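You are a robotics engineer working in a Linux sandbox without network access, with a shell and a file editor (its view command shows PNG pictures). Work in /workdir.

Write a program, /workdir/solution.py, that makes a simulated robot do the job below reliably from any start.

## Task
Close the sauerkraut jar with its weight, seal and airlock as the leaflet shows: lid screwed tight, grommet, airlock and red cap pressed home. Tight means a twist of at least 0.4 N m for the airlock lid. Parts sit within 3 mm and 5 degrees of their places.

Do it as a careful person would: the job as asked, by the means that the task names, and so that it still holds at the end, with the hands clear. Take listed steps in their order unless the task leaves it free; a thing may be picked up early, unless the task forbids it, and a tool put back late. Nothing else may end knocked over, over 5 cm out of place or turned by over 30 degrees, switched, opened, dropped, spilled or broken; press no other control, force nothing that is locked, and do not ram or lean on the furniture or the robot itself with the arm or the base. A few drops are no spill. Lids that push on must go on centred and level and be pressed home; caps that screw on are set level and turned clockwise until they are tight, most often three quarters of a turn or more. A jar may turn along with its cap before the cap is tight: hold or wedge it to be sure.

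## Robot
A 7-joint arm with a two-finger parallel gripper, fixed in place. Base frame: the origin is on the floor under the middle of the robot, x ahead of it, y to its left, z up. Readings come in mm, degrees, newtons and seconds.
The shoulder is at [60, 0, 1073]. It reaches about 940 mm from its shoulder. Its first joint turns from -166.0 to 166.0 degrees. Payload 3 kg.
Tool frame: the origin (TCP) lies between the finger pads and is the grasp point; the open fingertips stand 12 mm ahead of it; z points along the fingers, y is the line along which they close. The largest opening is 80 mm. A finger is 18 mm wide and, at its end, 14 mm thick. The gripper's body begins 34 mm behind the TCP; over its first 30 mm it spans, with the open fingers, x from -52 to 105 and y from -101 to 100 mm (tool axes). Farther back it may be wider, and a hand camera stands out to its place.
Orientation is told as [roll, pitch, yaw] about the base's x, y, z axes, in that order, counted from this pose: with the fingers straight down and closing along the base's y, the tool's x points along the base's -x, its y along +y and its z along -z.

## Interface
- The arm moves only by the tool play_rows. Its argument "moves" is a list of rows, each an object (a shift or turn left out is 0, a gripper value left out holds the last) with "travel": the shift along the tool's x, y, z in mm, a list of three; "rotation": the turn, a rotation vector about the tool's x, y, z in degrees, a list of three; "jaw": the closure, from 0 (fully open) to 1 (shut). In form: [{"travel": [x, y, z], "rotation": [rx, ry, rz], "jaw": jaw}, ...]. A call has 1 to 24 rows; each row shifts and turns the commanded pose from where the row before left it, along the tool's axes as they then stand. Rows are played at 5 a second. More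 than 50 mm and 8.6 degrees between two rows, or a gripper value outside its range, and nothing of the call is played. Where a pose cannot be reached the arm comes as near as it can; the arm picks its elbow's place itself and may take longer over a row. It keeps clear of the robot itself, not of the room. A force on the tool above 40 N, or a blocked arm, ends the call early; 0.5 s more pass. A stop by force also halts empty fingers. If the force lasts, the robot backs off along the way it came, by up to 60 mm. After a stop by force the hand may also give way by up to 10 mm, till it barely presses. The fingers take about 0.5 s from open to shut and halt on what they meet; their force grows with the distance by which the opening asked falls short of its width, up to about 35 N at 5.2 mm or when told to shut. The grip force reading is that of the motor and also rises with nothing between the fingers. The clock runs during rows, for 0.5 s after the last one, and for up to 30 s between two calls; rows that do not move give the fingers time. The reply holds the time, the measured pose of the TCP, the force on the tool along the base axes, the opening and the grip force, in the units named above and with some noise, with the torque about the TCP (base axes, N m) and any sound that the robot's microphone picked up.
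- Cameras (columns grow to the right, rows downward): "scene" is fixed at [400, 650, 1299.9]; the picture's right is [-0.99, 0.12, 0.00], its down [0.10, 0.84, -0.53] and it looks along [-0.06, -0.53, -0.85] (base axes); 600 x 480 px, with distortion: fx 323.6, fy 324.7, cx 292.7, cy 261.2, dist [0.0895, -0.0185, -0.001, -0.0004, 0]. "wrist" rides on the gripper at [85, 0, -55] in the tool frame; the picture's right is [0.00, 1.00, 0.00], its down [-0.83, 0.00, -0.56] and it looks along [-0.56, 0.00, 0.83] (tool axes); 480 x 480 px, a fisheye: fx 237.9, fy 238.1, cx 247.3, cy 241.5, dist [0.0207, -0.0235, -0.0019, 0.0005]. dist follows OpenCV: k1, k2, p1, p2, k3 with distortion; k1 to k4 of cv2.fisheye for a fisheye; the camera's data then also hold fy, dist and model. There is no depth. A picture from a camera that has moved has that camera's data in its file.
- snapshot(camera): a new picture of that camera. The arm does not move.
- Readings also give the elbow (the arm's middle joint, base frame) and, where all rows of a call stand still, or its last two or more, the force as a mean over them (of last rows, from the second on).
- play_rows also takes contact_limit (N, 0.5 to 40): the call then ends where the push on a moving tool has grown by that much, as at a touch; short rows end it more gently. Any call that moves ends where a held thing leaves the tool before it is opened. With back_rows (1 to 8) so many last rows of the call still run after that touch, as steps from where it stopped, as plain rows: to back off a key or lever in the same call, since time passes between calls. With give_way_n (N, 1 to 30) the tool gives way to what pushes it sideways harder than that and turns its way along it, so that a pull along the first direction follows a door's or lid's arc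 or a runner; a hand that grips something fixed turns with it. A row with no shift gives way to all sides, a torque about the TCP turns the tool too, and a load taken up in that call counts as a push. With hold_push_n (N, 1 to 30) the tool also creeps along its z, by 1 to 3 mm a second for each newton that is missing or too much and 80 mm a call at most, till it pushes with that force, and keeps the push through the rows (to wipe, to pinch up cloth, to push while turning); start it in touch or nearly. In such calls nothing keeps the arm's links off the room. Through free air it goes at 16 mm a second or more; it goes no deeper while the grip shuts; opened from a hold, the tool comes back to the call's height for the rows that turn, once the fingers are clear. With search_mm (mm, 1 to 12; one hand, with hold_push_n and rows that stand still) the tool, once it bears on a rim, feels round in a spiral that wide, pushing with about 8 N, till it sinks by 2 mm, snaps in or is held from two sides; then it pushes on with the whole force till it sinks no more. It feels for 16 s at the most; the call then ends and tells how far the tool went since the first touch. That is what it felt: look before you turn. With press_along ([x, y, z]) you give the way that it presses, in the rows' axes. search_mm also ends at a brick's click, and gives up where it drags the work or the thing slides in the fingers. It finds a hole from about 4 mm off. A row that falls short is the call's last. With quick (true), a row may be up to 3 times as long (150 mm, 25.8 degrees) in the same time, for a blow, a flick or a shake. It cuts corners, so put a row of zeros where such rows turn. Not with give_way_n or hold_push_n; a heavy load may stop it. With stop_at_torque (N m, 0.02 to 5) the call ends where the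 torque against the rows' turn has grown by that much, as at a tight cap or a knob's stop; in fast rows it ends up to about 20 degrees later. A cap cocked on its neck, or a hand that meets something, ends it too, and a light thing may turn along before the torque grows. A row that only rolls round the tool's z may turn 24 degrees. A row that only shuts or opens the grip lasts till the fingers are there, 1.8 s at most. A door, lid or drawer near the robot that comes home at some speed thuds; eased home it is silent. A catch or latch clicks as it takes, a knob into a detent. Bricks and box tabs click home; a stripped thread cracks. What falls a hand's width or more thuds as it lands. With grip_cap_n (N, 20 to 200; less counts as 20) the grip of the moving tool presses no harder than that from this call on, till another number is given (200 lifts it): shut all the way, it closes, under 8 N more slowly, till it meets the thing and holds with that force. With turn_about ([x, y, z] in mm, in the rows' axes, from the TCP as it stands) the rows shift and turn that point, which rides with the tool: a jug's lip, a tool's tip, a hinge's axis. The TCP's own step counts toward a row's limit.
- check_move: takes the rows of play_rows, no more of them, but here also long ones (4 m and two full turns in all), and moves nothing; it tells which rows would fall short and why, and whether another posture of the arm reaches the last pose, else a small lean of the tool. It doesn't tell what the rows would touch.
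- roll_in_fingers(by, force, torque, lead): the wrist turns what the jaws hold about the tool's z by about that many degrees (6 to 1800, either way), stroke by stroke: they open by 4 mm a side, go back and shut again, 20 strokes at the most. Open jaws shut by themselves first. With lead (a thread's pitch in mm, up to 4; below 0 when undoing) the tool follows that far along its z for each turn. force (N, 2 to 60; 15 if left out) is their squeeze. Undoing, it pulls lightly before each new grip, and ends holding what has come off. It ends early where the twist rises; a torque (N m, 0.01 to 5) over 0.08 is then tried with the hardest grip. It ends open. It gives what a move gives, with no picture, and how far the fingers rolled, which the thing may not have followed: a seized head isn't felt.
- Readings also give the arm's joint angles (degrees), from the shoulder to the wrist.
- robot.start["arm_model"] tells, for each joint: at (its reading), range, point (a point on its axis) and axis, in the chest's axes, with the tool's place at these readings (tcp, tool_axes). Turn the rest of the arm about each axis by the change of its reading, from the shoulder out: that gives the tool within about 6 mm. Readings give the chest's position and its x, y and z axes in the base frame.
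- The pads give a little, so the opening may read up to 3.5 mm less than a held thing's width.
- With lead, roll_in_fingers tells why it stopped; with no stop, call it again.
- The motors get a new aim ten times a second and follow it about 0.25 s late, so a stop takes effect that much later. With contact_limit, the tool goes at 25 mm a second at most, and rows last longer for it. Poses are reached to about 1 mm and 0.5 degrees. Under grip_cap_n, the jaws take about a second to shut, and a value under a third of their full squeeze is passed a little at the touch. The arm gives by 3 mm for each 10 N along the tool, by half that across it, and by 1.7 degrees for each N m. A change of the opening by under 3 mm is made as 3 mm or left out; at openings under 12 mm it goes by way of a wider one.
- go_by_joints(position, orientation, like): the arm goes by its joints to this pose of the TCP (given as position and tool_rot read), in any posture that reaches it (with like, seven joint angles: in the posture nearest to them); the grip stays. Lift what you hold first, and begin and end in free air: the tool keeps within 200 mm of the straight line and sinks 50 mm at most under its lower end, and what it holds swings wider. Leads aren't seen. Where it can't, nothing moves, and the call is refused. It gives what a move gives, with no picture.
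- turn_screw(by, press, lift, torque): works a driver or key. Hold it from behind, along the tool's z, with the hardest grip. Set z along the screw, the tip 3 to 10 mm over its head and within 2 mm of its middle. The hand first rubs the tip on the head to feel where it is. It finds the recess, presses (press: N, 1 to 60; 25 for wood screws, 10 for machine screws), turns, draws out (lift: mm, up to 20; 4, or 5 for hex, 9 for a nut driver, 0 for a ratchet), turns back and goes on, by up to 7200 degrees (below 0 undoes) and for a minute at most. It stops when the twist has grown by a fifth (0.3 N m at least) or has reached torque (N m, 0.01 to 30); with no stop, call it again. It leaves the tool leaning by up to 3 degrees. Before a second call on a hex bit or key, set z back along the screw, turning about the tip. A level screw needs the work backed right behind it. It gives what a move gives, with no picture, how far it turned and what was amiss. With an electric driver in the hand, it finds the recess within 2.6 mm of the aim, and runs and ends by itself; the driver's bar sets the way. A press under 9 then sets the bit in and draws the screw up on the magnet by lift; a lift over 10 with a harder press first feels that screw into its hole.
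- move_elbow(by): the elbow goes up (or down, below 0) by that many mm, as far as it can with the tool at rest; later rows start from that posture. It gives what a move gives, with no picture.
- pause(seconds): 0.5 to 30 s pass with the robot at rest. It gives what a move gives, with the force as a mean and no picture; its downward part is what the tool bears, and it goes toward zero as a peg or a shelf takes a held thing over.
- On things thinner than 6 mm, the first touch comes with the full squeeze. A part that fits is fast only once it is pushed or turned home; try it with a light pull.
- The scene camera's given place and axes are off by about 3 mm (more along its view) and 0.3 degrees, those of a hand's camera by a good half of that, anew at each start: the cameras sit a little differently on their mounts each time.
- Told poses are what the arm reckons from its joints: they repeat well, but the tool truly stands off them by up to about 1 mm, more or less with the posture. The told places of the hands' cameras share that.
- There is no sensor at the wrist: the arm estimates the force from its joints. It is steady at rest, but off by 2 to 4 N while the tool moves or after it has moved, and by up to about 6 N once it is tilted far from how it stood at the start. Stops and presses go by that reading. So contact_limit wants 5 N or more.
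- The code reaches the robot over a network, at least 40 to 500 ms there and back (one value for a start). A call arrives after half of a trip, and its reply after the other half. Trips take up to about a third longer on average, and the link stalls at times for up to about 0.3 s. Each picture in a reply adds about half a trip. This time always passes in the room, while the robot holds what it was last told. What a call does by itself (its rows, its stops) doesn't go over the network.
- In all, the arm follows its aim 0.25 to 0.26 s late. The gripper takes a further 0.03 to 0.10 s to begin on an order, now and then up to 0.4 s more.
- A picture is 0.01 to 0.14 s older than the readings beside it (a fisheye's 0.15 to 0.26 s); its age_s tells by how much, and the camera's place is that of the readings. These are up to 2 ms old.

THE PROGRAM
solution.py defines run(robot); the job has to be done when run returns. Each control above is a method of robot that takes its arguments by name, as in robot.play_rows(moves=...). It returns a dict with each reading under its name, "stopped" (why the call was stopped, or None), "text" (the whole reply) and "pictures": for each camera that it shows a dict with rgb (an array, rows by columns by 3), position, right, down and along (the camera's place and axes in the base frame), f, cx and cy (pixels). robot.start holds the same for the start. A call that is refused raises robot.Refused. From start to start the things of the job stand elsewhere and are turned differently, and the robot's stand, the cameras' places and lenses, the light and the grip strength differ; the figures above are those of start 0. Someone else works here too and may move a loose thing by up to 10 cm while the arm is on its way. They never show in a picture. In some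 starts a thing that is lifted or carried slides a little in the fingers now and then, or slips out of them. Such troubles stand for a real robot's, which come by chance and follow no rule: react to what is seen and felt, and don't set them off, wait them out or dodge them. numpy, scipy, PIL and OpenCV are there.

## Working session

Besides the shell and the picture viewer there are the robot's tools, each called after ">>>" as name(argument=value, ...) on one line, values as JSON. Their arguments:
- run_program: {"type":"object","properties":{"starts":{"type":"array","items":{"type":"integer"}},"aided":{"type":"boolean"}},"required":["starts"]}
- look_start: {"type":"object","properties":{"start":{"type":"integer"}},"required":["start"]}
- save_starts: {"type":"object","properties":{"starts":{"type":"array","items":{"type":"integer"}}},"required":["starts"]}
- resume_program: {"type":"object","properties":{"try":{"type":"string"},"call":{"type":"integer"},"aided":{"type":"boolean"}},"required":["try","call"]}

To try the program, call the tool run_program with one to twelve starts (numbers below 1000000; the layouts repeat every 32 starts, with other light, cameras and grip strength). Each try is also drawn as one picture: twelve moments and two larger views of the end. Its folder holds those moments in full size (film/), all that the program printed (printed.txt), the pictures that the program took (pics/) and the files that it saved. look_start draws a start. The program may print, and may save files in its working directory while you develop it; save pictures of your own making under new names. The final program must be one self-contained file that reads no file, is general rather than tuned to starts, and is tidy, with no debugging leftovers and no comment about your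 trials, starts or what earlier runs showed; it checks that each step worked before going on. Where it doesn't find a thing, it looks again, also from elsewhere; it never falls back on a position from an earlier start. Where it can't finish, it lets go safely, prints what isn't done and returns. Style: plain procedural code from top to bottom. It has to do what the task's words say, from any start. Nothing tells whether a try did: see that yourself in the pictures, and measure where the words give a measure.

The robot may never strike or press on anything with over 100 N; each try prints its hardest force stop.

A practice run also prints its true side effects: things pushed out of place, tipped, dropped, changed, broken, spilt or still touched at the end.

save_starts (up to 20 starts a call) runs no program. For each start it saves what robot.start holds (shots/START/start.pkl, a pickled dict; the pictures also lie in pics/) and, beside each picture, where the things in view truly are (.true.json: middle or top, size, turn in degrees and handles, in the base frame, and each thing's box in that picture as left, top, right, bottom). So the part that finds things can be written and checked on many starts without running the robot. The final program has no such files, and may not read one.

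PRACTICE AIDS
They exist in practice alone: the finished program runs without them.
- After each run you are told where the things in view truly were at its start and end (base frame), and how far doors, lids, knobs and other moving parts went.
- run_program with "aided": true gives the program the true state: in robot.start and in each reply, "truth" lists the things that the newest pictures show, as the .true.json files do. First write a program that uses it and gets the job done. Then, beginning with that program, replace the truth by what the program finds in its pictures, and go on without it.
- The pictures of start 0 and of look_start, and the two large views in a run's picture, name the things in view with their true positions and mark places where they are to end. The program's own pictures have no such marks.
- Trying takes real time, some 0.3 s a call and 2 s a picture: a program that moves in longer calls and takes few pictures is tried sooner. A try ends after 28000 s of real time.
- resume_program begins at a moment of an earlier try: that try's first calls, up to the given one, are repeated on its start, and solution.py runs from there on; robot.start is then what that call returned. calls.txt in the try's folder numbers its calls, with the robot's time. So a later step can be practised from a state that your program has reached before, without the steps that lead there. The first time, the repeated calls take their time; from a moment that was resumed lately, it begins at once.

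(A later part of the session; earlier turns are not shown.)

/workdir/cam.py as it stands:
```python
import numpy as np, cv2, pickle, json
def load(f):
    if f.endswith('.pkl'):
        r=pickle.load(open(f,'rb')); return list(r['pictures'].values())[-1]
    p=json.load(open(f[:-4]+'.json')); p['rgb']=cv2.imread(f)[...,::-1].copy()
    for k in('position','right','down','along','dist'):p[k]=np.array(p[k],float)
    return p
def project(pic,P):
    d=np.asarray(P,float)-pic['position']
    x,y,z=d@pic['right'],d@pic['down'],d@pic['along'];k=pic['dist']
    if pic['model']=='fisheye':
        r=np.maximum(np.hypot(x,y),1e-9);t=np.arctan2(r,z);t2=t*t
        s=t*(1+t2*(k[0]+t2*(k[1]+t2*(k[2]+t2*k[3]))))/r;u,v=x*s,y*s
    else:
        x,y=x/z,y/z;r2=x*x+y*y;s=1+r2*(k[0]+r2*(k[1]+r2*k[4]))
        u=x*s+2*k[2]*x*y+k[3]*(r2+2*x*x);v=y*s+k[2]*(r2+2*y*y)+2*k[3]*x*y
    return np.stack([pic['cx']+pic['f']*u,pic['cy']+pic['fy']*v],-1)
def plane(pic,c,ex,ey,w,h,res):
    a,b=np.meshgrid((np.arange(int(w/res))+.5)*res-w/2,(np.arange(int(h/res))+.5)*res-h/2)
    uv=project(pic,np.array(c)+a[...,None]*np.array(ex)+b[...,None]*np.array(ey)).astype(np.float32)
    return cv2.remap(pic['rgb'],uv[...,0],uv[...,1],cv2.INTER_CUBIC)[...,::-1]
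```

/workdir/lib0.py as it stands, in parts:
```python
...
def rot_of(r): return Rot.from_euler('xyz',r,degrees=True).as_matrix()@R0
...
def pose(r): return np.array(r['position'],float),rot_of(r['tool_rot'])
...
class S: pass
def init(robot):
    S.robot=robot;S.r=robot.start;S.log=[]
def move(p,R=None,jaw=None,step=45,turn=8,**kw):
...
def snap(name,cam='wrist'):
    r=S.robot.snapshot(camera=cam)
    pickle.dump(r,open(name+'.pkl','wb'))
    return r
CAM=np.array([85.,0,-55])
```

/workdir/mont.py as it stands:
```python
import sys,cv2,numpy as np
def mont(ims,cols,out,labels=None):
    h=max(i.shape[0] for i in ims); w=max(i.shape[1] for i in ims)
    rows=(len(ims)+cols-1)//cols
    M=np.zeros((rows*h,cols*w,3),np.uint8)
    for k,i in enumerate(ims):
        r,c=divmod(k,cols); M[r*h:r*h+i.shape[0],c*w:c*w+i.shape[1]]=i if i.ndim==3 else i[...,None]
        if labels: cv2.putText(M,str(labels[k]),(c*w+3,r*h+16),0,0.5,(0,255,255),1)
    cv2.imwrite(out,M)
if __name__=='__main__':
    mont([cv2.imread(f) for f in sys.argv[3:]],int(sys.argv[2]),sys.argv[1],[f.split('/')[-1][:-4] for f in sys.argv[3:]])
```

View /workdir/tmp/leaf.png

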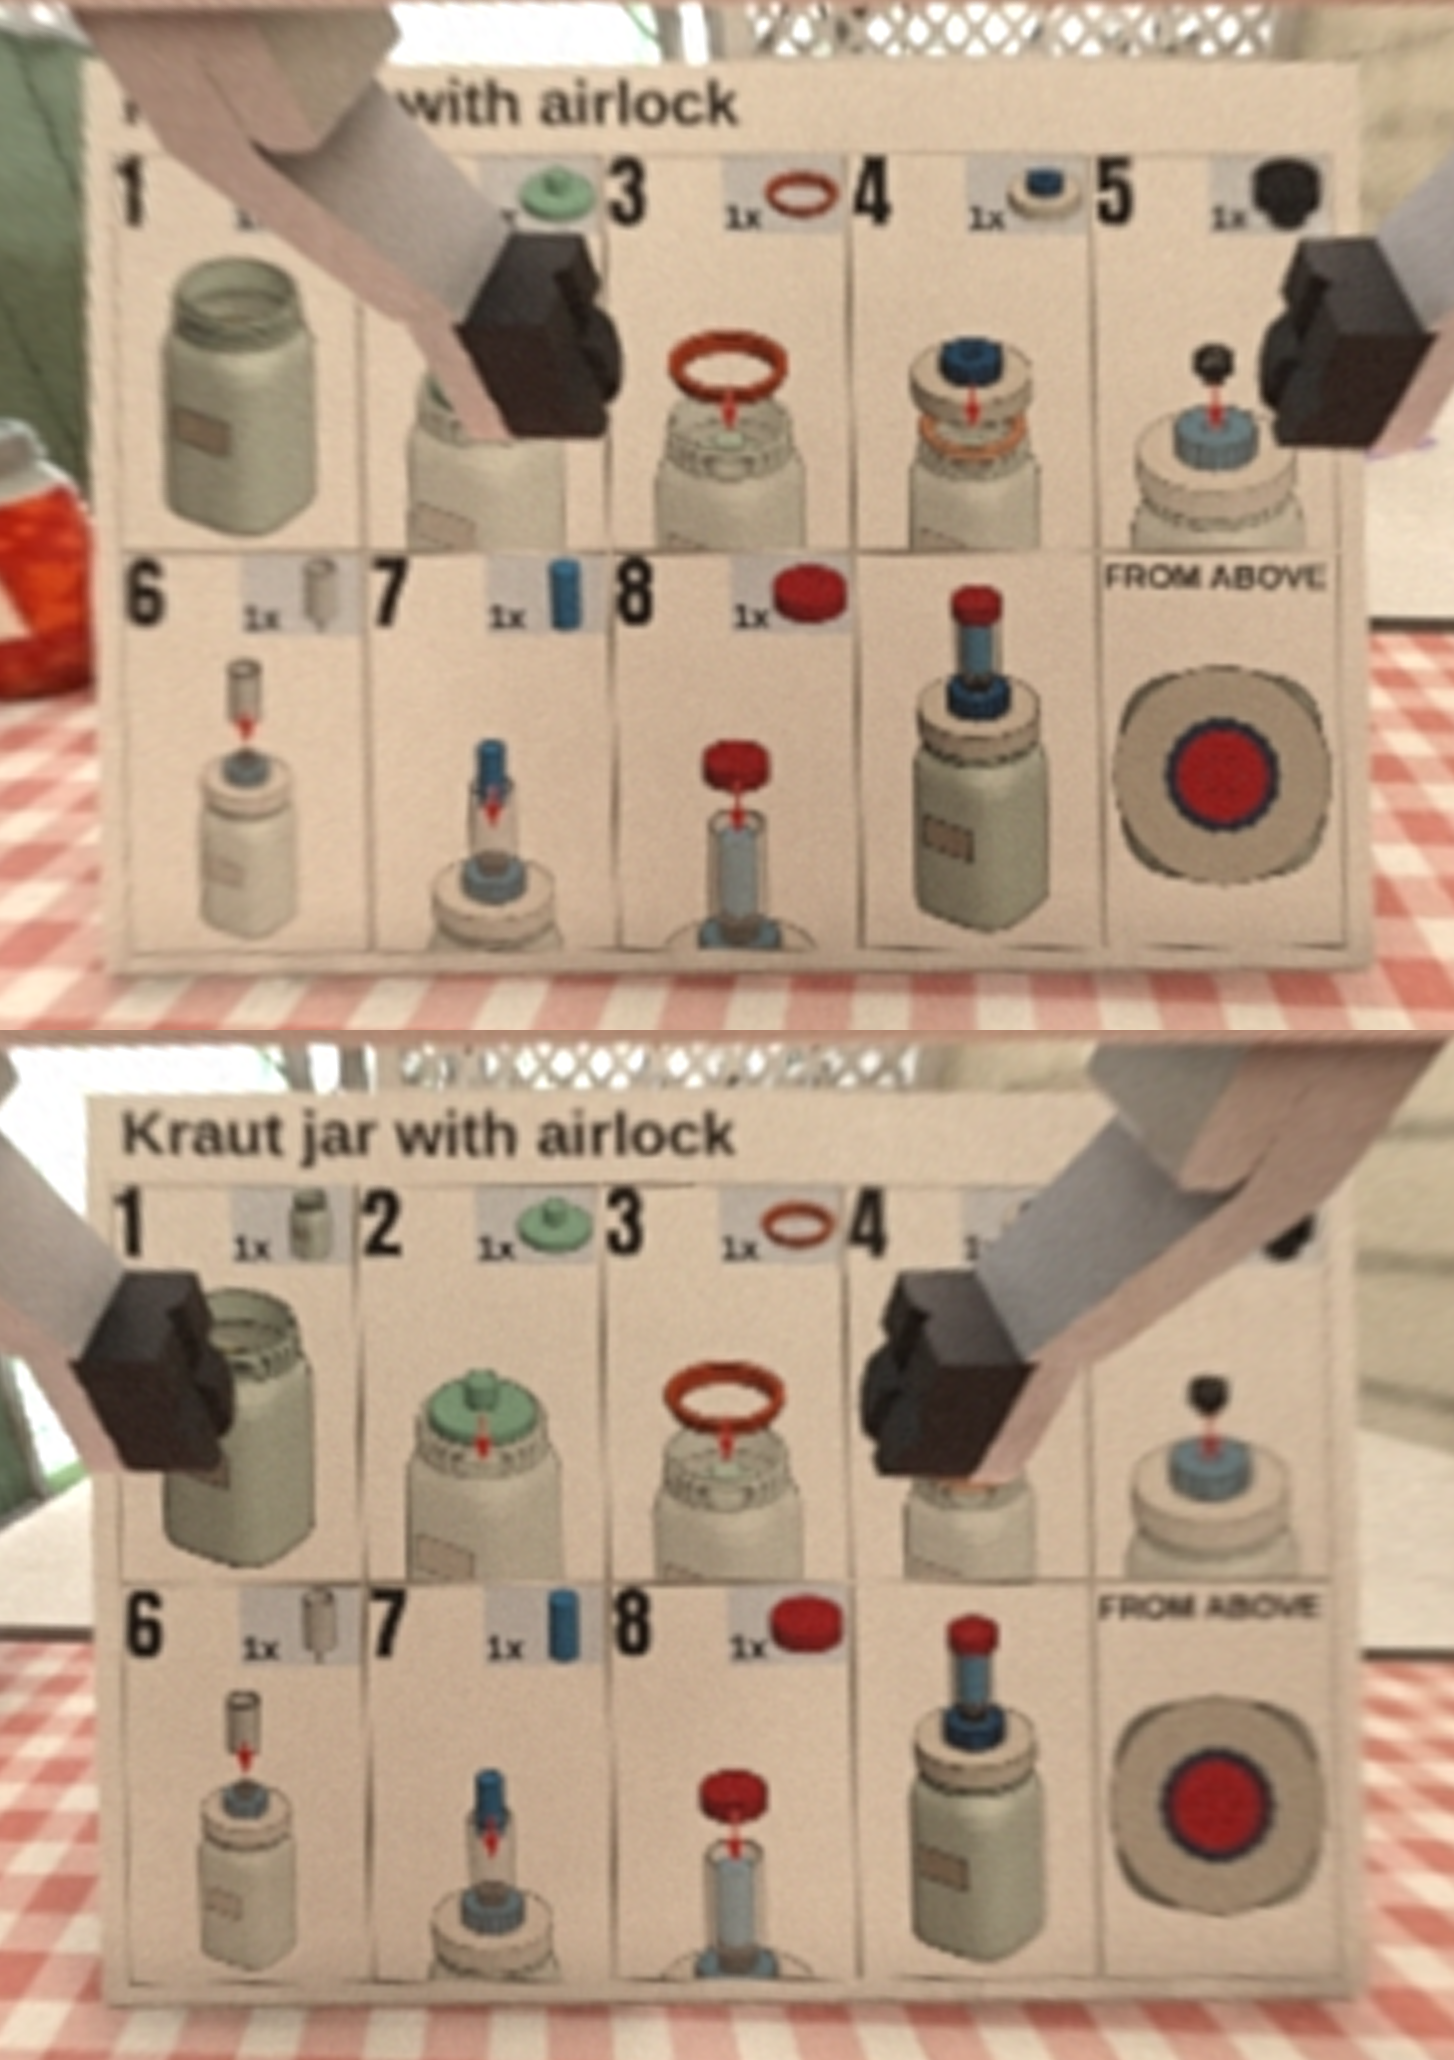

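View /workdir/tmp/parts.png

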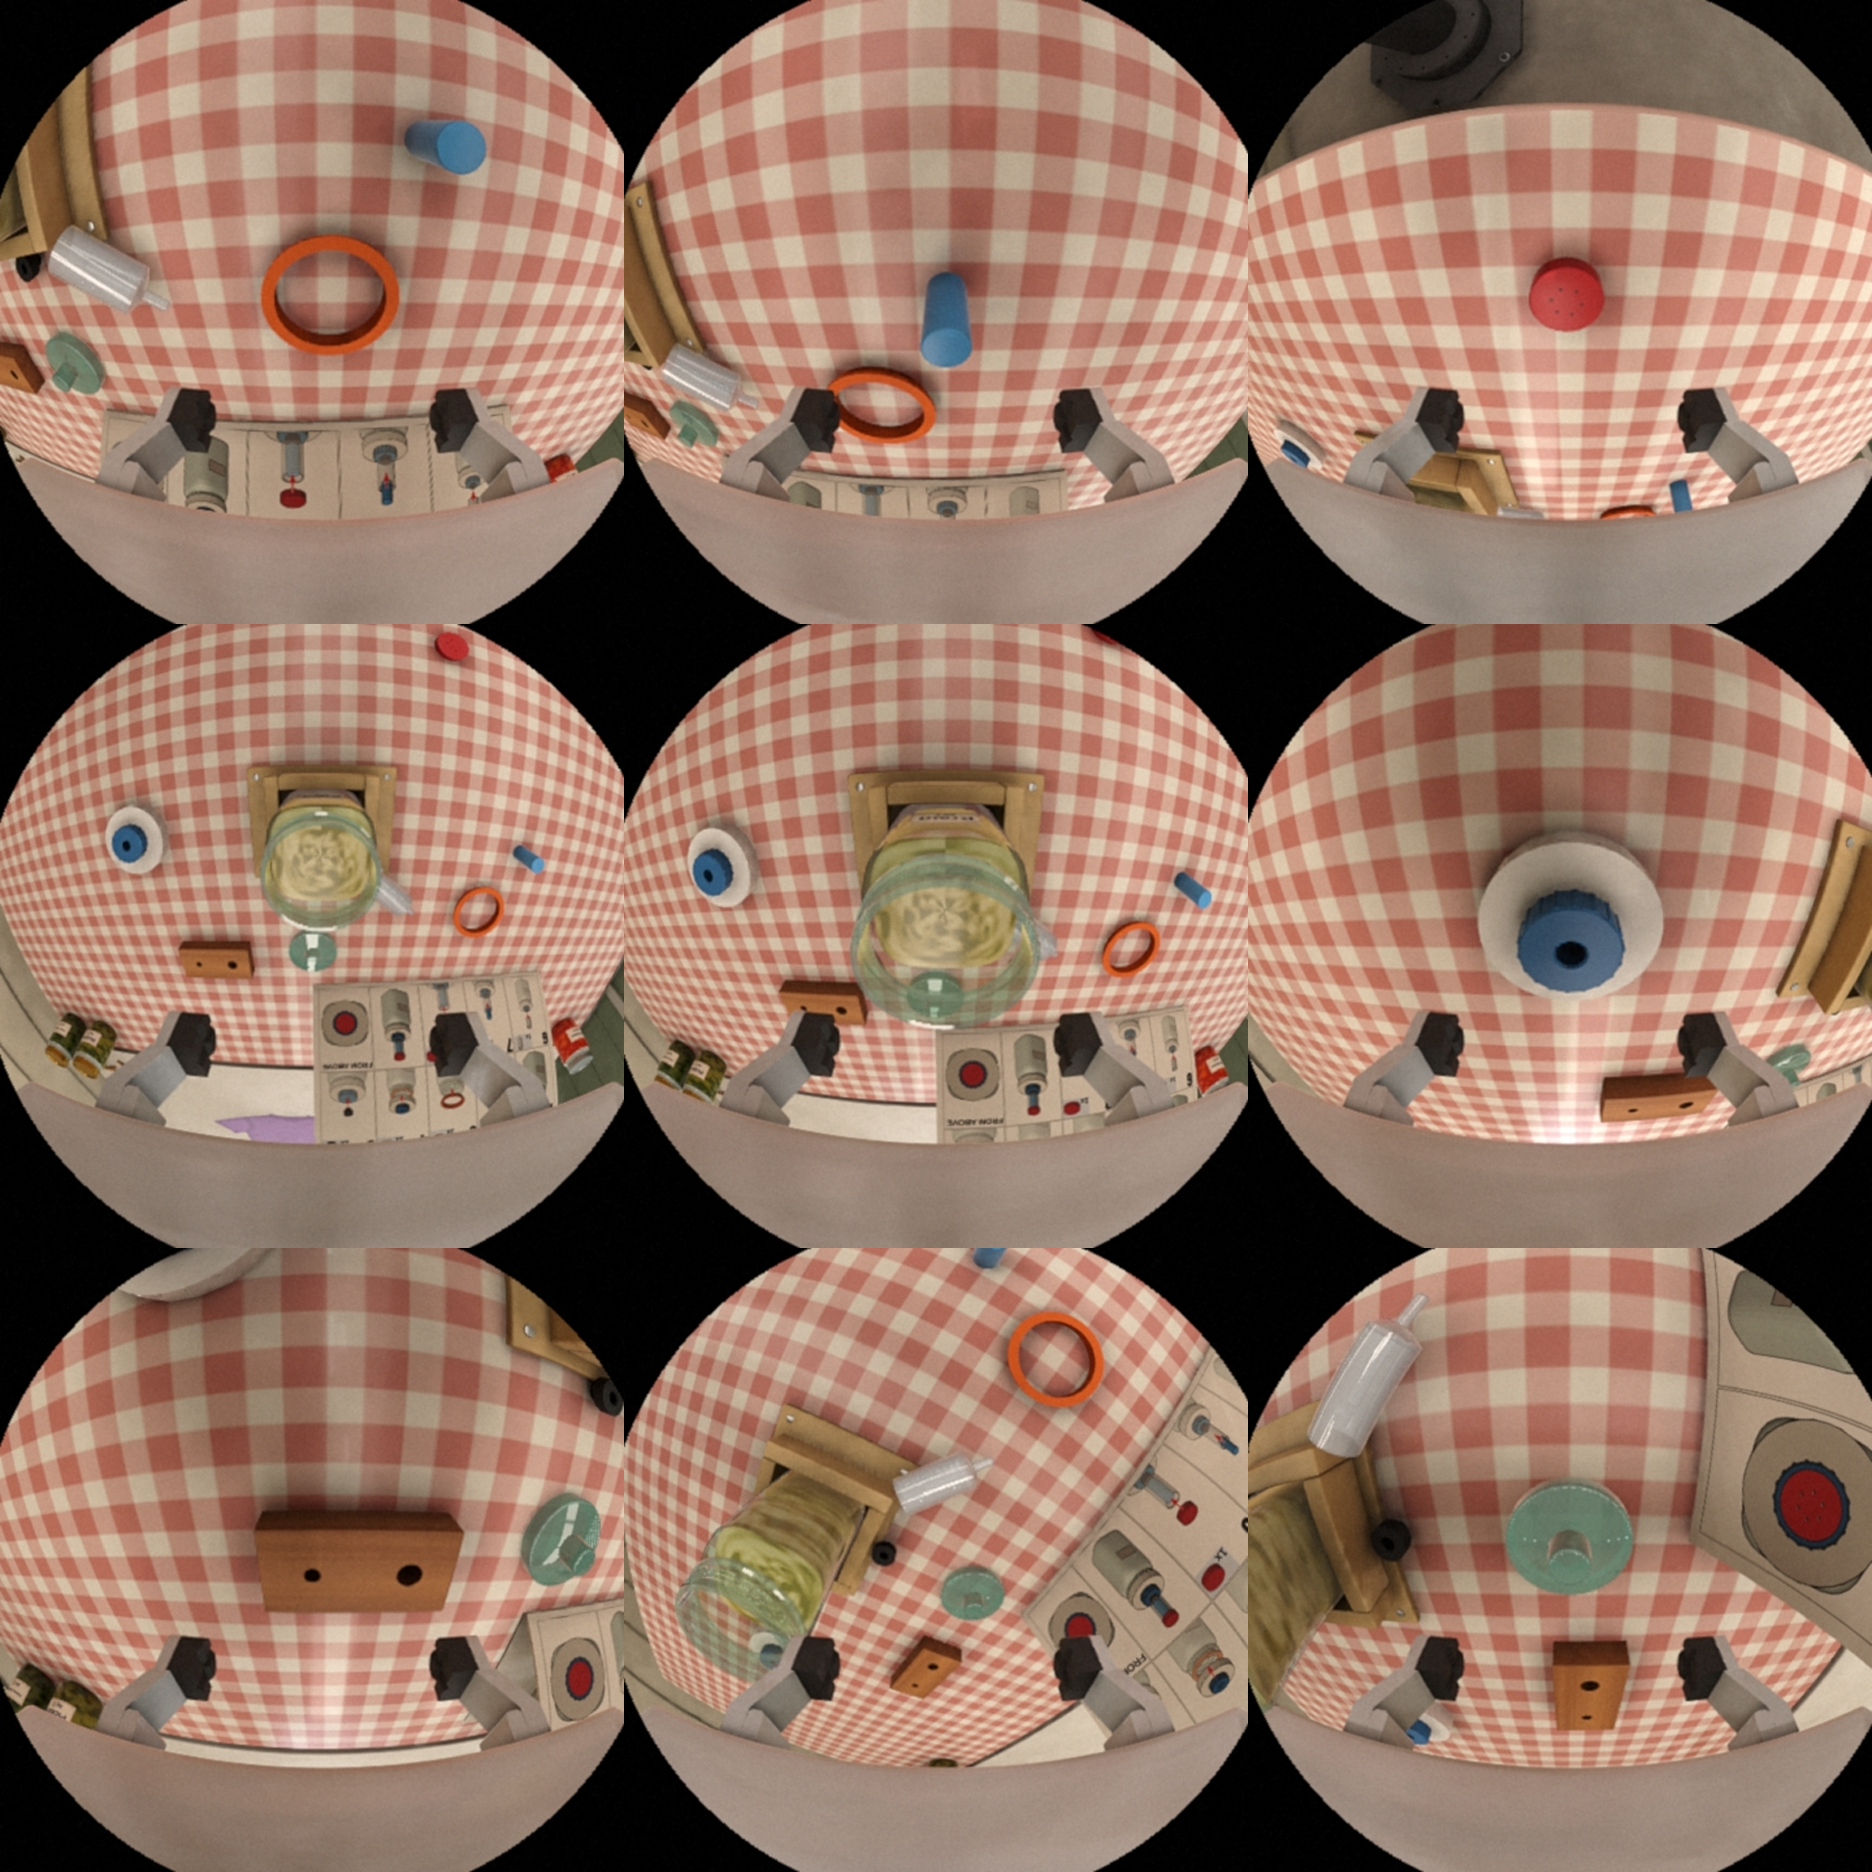

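```bash
cd /workdir
cat >> lib0.py <<'E'
def tool_for(yaw,tilt):
    return Rot.from_euler('z',yaw,degrees=True).as_matrix()@rot_of([0,-tilt,0])
def side(name,c,yaw,dist,h,tilt=40):
    R=tool_for(yaw,tilt)
    cam=np.array([c[0]-dist*np.cos(np.radians(yaw)),c[1]-dist*np.sin(np.radians(yaw)),h])
    p=cam-R@CAM
    q,_=pose(S.r)
    move([q[0],q[1],1050]);move([p[0],p[1],1050],R);move(p,R);snap(name)
E
cat lib0.py > solution.py; cat >> solution.py <<'E'
def run(robot):
    init(robot)
    side('lid',[549,-131],-20,150,790,30)
    side('body',[704,-206],-20,100,800,20)
    side('grom',[731,-46],-20,100,790,20)
    side('jar',[595,50],0,160,925,10)
    side('jar2',[595,50],0,130,1000,10)
    side('weight',[440,160],60,130,790,20)
    side('cap',[627,373],30,100,785,25)
    side('float',[658,210],0,115,800,20)
    side('seal',[754,223],-45,110,785,25)
E
```

```text
(no output)
```

>>> run_program(starts=[26], aided=true)

```text
start 26: the program ran to its end; ended at 51 s after 36 calls; force stops 1, the hardest at 40 N; side effects: none; picture: runs/005_start26/film.png
truly, at the start (base frame, mm): glass pickling weight middle [440.0, 160.0, 758.0], turned 167.0 degrees; jar seal middle [754.0, 223.0, 746.0], turned 80.0 degrees; airlock float middle [658.0, 210.0, 765.0], turned 80.0 degrees; airlock lid middle [549.0, -131.0, 758.0], turned 157.0 degrees; rubber grommet middle [731.0, -46.0, 749.0], turned -78.0 degrees; airlock body middle [704.0, -206.0, 757.0], turned 63.0 degrees; airlock cap middle [627.0, 373.0, 746.0], turned 11.0 degrees; sauerkraut jar middle [595.0, 50.0, 832.0], turned -90.0 degrees; drying block middle [795.0, -110.0, 752.0], turned -90.0 degrees
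truly, at the end (base frame, mm): glass pickling weight middle [440.0, 160.0, 758.0], turned 167.0 degrees; jar seal middle [754.0, 223.0, 746.0], turned 80.0 degrees; airlock float middle [658.0, 210.0, 765.0], turned 80.0 degrees; rubber grommet middle [731.0, -46.0, 749.0], turned -78.0 degrees; airlock body middle [706.0, -207.0, 757.0], turned -27.0 degrees; airlock cap middle [627.0, 373.0, 746.0], turned 11.0 degrees; airlock leaflet middle [929.0, 204.0, 873.0], turned -89.0 degrees; sauerkraut jar middle [595.0, 50.0, 832.0], turned -90.0 degrees; drying block middle [795.0, -110.0, 752.0], turned -90.0 degrees
49.7, -1.2, 16.1, 7.5] []
move [ 528.7   50.3 1050. ] err [-0.6  0.6  0.6] [-0.   0.   0.1] F [0.1, 1.2, -1.0] T [-0.15, 0.07, 0.1] open 80.0 J [12.2, -16.6, -5.7, 142.7, -3.7, 43.8, 9.0] []
move [ 558.3   50.  1050. ] err [ 0.5 -0.2 -0.6] [-0.2  0.4  0.1] F [0.6, 0.2, -0.4] T [-0.09, 0.21, 0.24] open 80.0 J [12.2, -10.9, -6.1, 136.9, -3.4, 44.4, 8.2] []
move [558.3  50.  960.6] err [ 0.7 -0.1  0.8] [ 0.2 -0.3 -0.1] F [1.1, 1.8, 0.4] T [-0.36, 0.18, 0.06] open 80.0 J [11.9, -2.4, -6.1, 142.7, -2.2, 29.5, 7.7] []
move [ 559.    49.9 1050. ] err [-0.4  0.9 -0.5] [-0.  -0.   0.1] F [0.4, 1.5, -0.6] T [-0.09, 0.23, 0.13] open 80.0 J [11.7, -11.3, -5.6, 137.6, -2.9, 43.4, 8.0] []
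move [ 424.3  132.9 1050. ] err [-0.9 -0.6 -1. ] [-0.  -0.2  0.3] F [0.1, 0.4, -0.5] T [-0.07, 0.18, 0.14] open 80.0 J [32.7, -36.1, -17.4, 160.1, 5.2, 39.8, -46.8] []
move [424.3 132.9 767.4] err [-0.2 -0.5  0.8] [-0.1  0.2 -0.1] F [0.4, 1.2, -0.7] T [-0.04, -0.04, 0.19] open 80.0 J [78.8, 29.8, -49.5, 150.4, 108.8, 31.7, -129.3] []
move [ 424.1  132.4 1050. ] err [-0.4 -0.2  0.4] [ 0.   0.1 -0.2] F [-1.1, 0.1, -0.9] T [0.03, 0.05, 0.1] open 80.0 J [35.5, -36.6, -20.3, 159.8, 2.1, 40.3, -43.8] []
move [ 627.2  373.1 1050. ] err [ 0.6 -1.   0. ] [ 0.1 -0.1  0.1] F [1.3, 1.8, 0.2] T [-0.21, 0.23, 0.02] open 80.0 J [42.6, 13.5, -9.6, 113.0, 1.5, 28.6, 2.4] []
move [627.2 373.1 771.1] err [-1.   1.2  0.2] [ 0.1 -0.1  0.1] F [0.8, 0.8, 0.9] T [-0.16, 0.17, -0.03] open 80.0 J [38.1, 44.8, -3.4, 111.3, 8.5, -1.1, -2.5] []
move [ 626.2  374.3 1050. ] err [0.3 0.4 0.7] [-0.1  0.1  0.1] F [0.9, 0.4, -1.2] T [-0.16, 0.15, 0.07] open 80.0 J [43.9, 13.6, -10.6, 112.8, 1.7, 28.8, 2.6] []
move [ 641.7  210.  1050. ] err [-0.7  0.5 -0.2] [ 0.   0.2 -0.1] F [0.9, 1.2, -0.2] T [-0.15, 0.25, -0.08] open 80.0 J [40.8, 5.7, -20.2, 121.2, -8.7, 35.3, 27.3] []
move [641.7 210.  777.4] err [ 1.1 -0.5  0.1] [-0.2 -0.2 -0.1] F [-0.1, 1.8, 0.3] T [-0.17, 0.07, -0.15] open 80.0 J [35.2, 38.3, -14.2, 122.1, 0.7, 2.2, 24.8] []
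move [ 642.8  209.5 1050. ] err [-0.6 -0.6 -0.5] [-0.   0.1  0.1] F [0.7, 1.6, 0.0] T [-0.28, 0.17, -0.01] open 80.0 J [42.6, 5.7, -22.3, 121.3, -8.8, 34.9, 27.2] []
move [ 747.1  229.9 1050. ] err [ 0.6 -0.5  1.3] [ 0.2  0.1 -0.6] F [-0.1, 1.5, -0.7] T [-0.21, 0.02, 0.05] open 80.0 J [47.1, 31.0, -30.2, 86.8, -9.3, 56.2, 72.0] []
move [747.1 229.9 771.1] err [ 1.2 -1.  -1.3] [-0.1 -0.2  0.3] F [1.1, 2.3, 1.5] T [-0.13, 0.23, -0.02] open 80.0 J [42.6, 55.9, -25.2, 89.3, -6.9, 30.2, 79.6] []
```

```bash
cd /workdir; grep -B1 -A1 STOP runs/005_start26/printed.txt | cut -c1-220; python3 - <<'E'
from cam import *; from mont import mont
C={'lid':[549,-131,758],'body':[704,-206,757],'grom':[731,-46,749],'jar':[595,50,890],'jar2':[595,50,890],'weight':[440,160,758],'cap':[627,373,746],'float':[658,210,765],'seal':[754,223,746]}
W={'grom':50,'cap':60,'float':70,'jar':130,'jar2':130}
ims=[]
for n,c in C.items():
    p=load(f'runs/005_start26/{n}.pkl');d=np.array(c)-p['position'];d/=np.linalg.norm(d)
    ex=np.cross(d,[0,0,1]);ex/=np.linalg.norm(ex);ey=np.cross(d,ex);w=W.get(n,110)
    ims.append(plane(p,c,ex,ey,w,w,w/520))
mont(ims,3,'tmp/a.png',list(C))
E
```

```text
move [ 729.8  -45.6 1050. ] err [ 0.9 -0.  -0.5] [-0.2 -0.  -0.3] F [0.5, 0.2, 1.1] T [-0.02, 0.03, -0.05] open 80.0 J [8.5, 14.2, -12.2, 109.8, -5.1, 37.3, 21.0] []
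STOP stopped in row 7: the force on the tool passed its limit at 40 N (the readings are from after the stop); the commanded pose is now the measured one
move [729.8 -45.6 767.4] err [ 0.5  1.6 72.4] [ 0.4  0.5 -0. ] F [1.4, -1.6, 1.8] T [0.02, 0.34, 0.22] open 80.0 J [5.9, 34.8, -9.5, 113.1, -2.5, 14.1, 21.2] []
```

View /workdir/tmp/a.png

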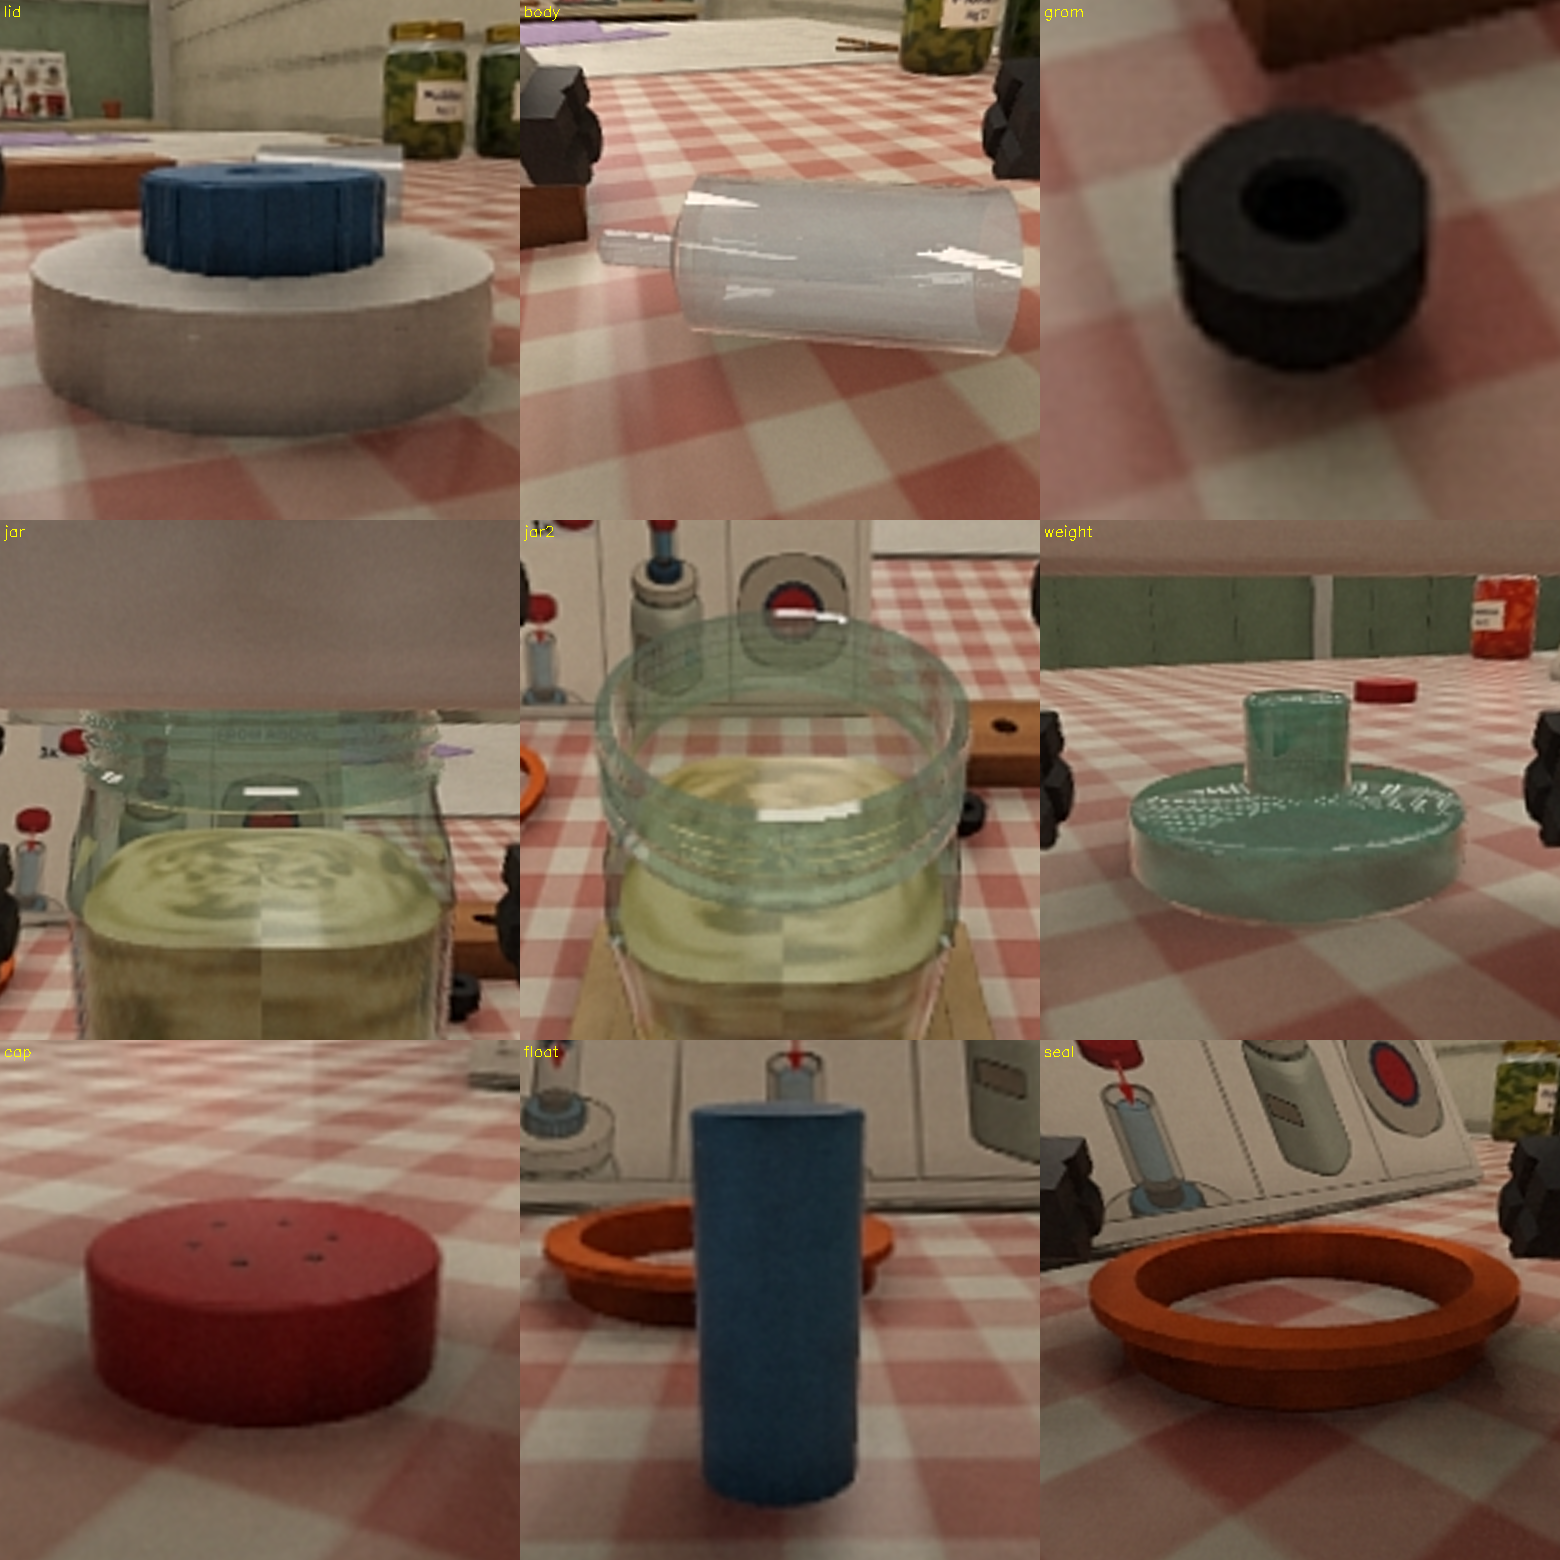

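```bash
cd /workdir; cat > kin0.py <<'E'
import numpy as np
from scipy.spatial.transform import Rotation as Rot
class ARM: pass
def hull_spheres():
    """(link, centre, radius) in link-local axes"""
    return None
def setup_arm(start):
    m=start['arm_model'];ch=np.array(start['chest position'])
    ARM.at=np.array(m['at']);ARM.lo,ARM.hi=np.array(m['range']).T
    ARM.pt=np.array(m['point'])+ch;ax=np.array(m['axis']);ARM.ax=ax/np.linalg.norm(ax,axis=1)[:,None]
    ARM.tcp=np.array(m['tcp'])+ch;ARM.R=np.array(m['tool_axes']).T
    P,A=ARM.pt,ARM.ax
    S=[]
    w=P[4];f=A[4];s=A[5]
    for t,o,r in[(-260,0,58),(-220,0,58),(-180,-40,45),(-140,-75,32),(-100,-85,32),(-55,-88,38),(0,-80,50),(0,-35,52)]:
        S.append((5,w+t*f+o*s,r))
    S.append((4,P[3],62));S.append((4,P[3]+50*A[3],58));S.append((4,P[3]-50*A[3],58));S.append((4,w-310*f,60))
    z=A[6];u=P[6]-w;u-=z*(u@z);u/=np.linalg.norm(u)
    S+=[(6,w,50),(6,w+45*u,48),(6,w+88*u-30*z,48),(6,w+88*u+15*z,48),(6,w+88*u+60*z,48)]
    T=lambda x,y,z:ARM.tcp+ARM.R@[x,y,z]
    for y in(-75,-38,0,38,75):
        S+=[(7,T(0,y,-60),28),(7,T(0,y,-82),30)]
    S+=[(7,T(0,0,-120),48),(7,T(92,0,-62),26),(7,T(55,0,-88),14),(7,T(-42,0,-70),20),(7,T(0,65,-125),28)]
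    ARM.link=np.array([a for a,b,c in S]);ARM.c=np.array([b for a,b,c in S]);ARM.r=np.array([c for a,b,c in S],float)
E
python3 - <<'E'
from cam import *; from mont import mont; from kin0 import *
ims=[]
for s in [0,1,3,6,7,8,4,5,12]:
    d=pickle.load(open(f'shots/{s}/start.pkl','rb'));setup_arm(d);p=d['pictures']['scene']
    c=ARM.tcp+[0,0,110];dd=c-p['position'];dd/=np.linalg.norm(dd)
    ex=np.cross(dd,[0,0,1]);ex/=np.linalg.norm(ex);ey=np.cross(dd,ex);w=520;res=w/560
    im=plane(p,c,ex,ey,w,w,res).copy();D=np.linalg.norm(c-p['position'])
    for q,r in zip(ARM.c,ARM.r):
        v=q-p['position'];k=D/(v@dd)
        if k>0 and k<5: cv2.circle(im,(int(v@ex*k/res+280),int(v@ey*k/res+280)),int(r*k/res),(0,255,0),1)
    ims.append(im)
mont(ims,3,'tmp/a.png')
E
```

```text
(no output)
```

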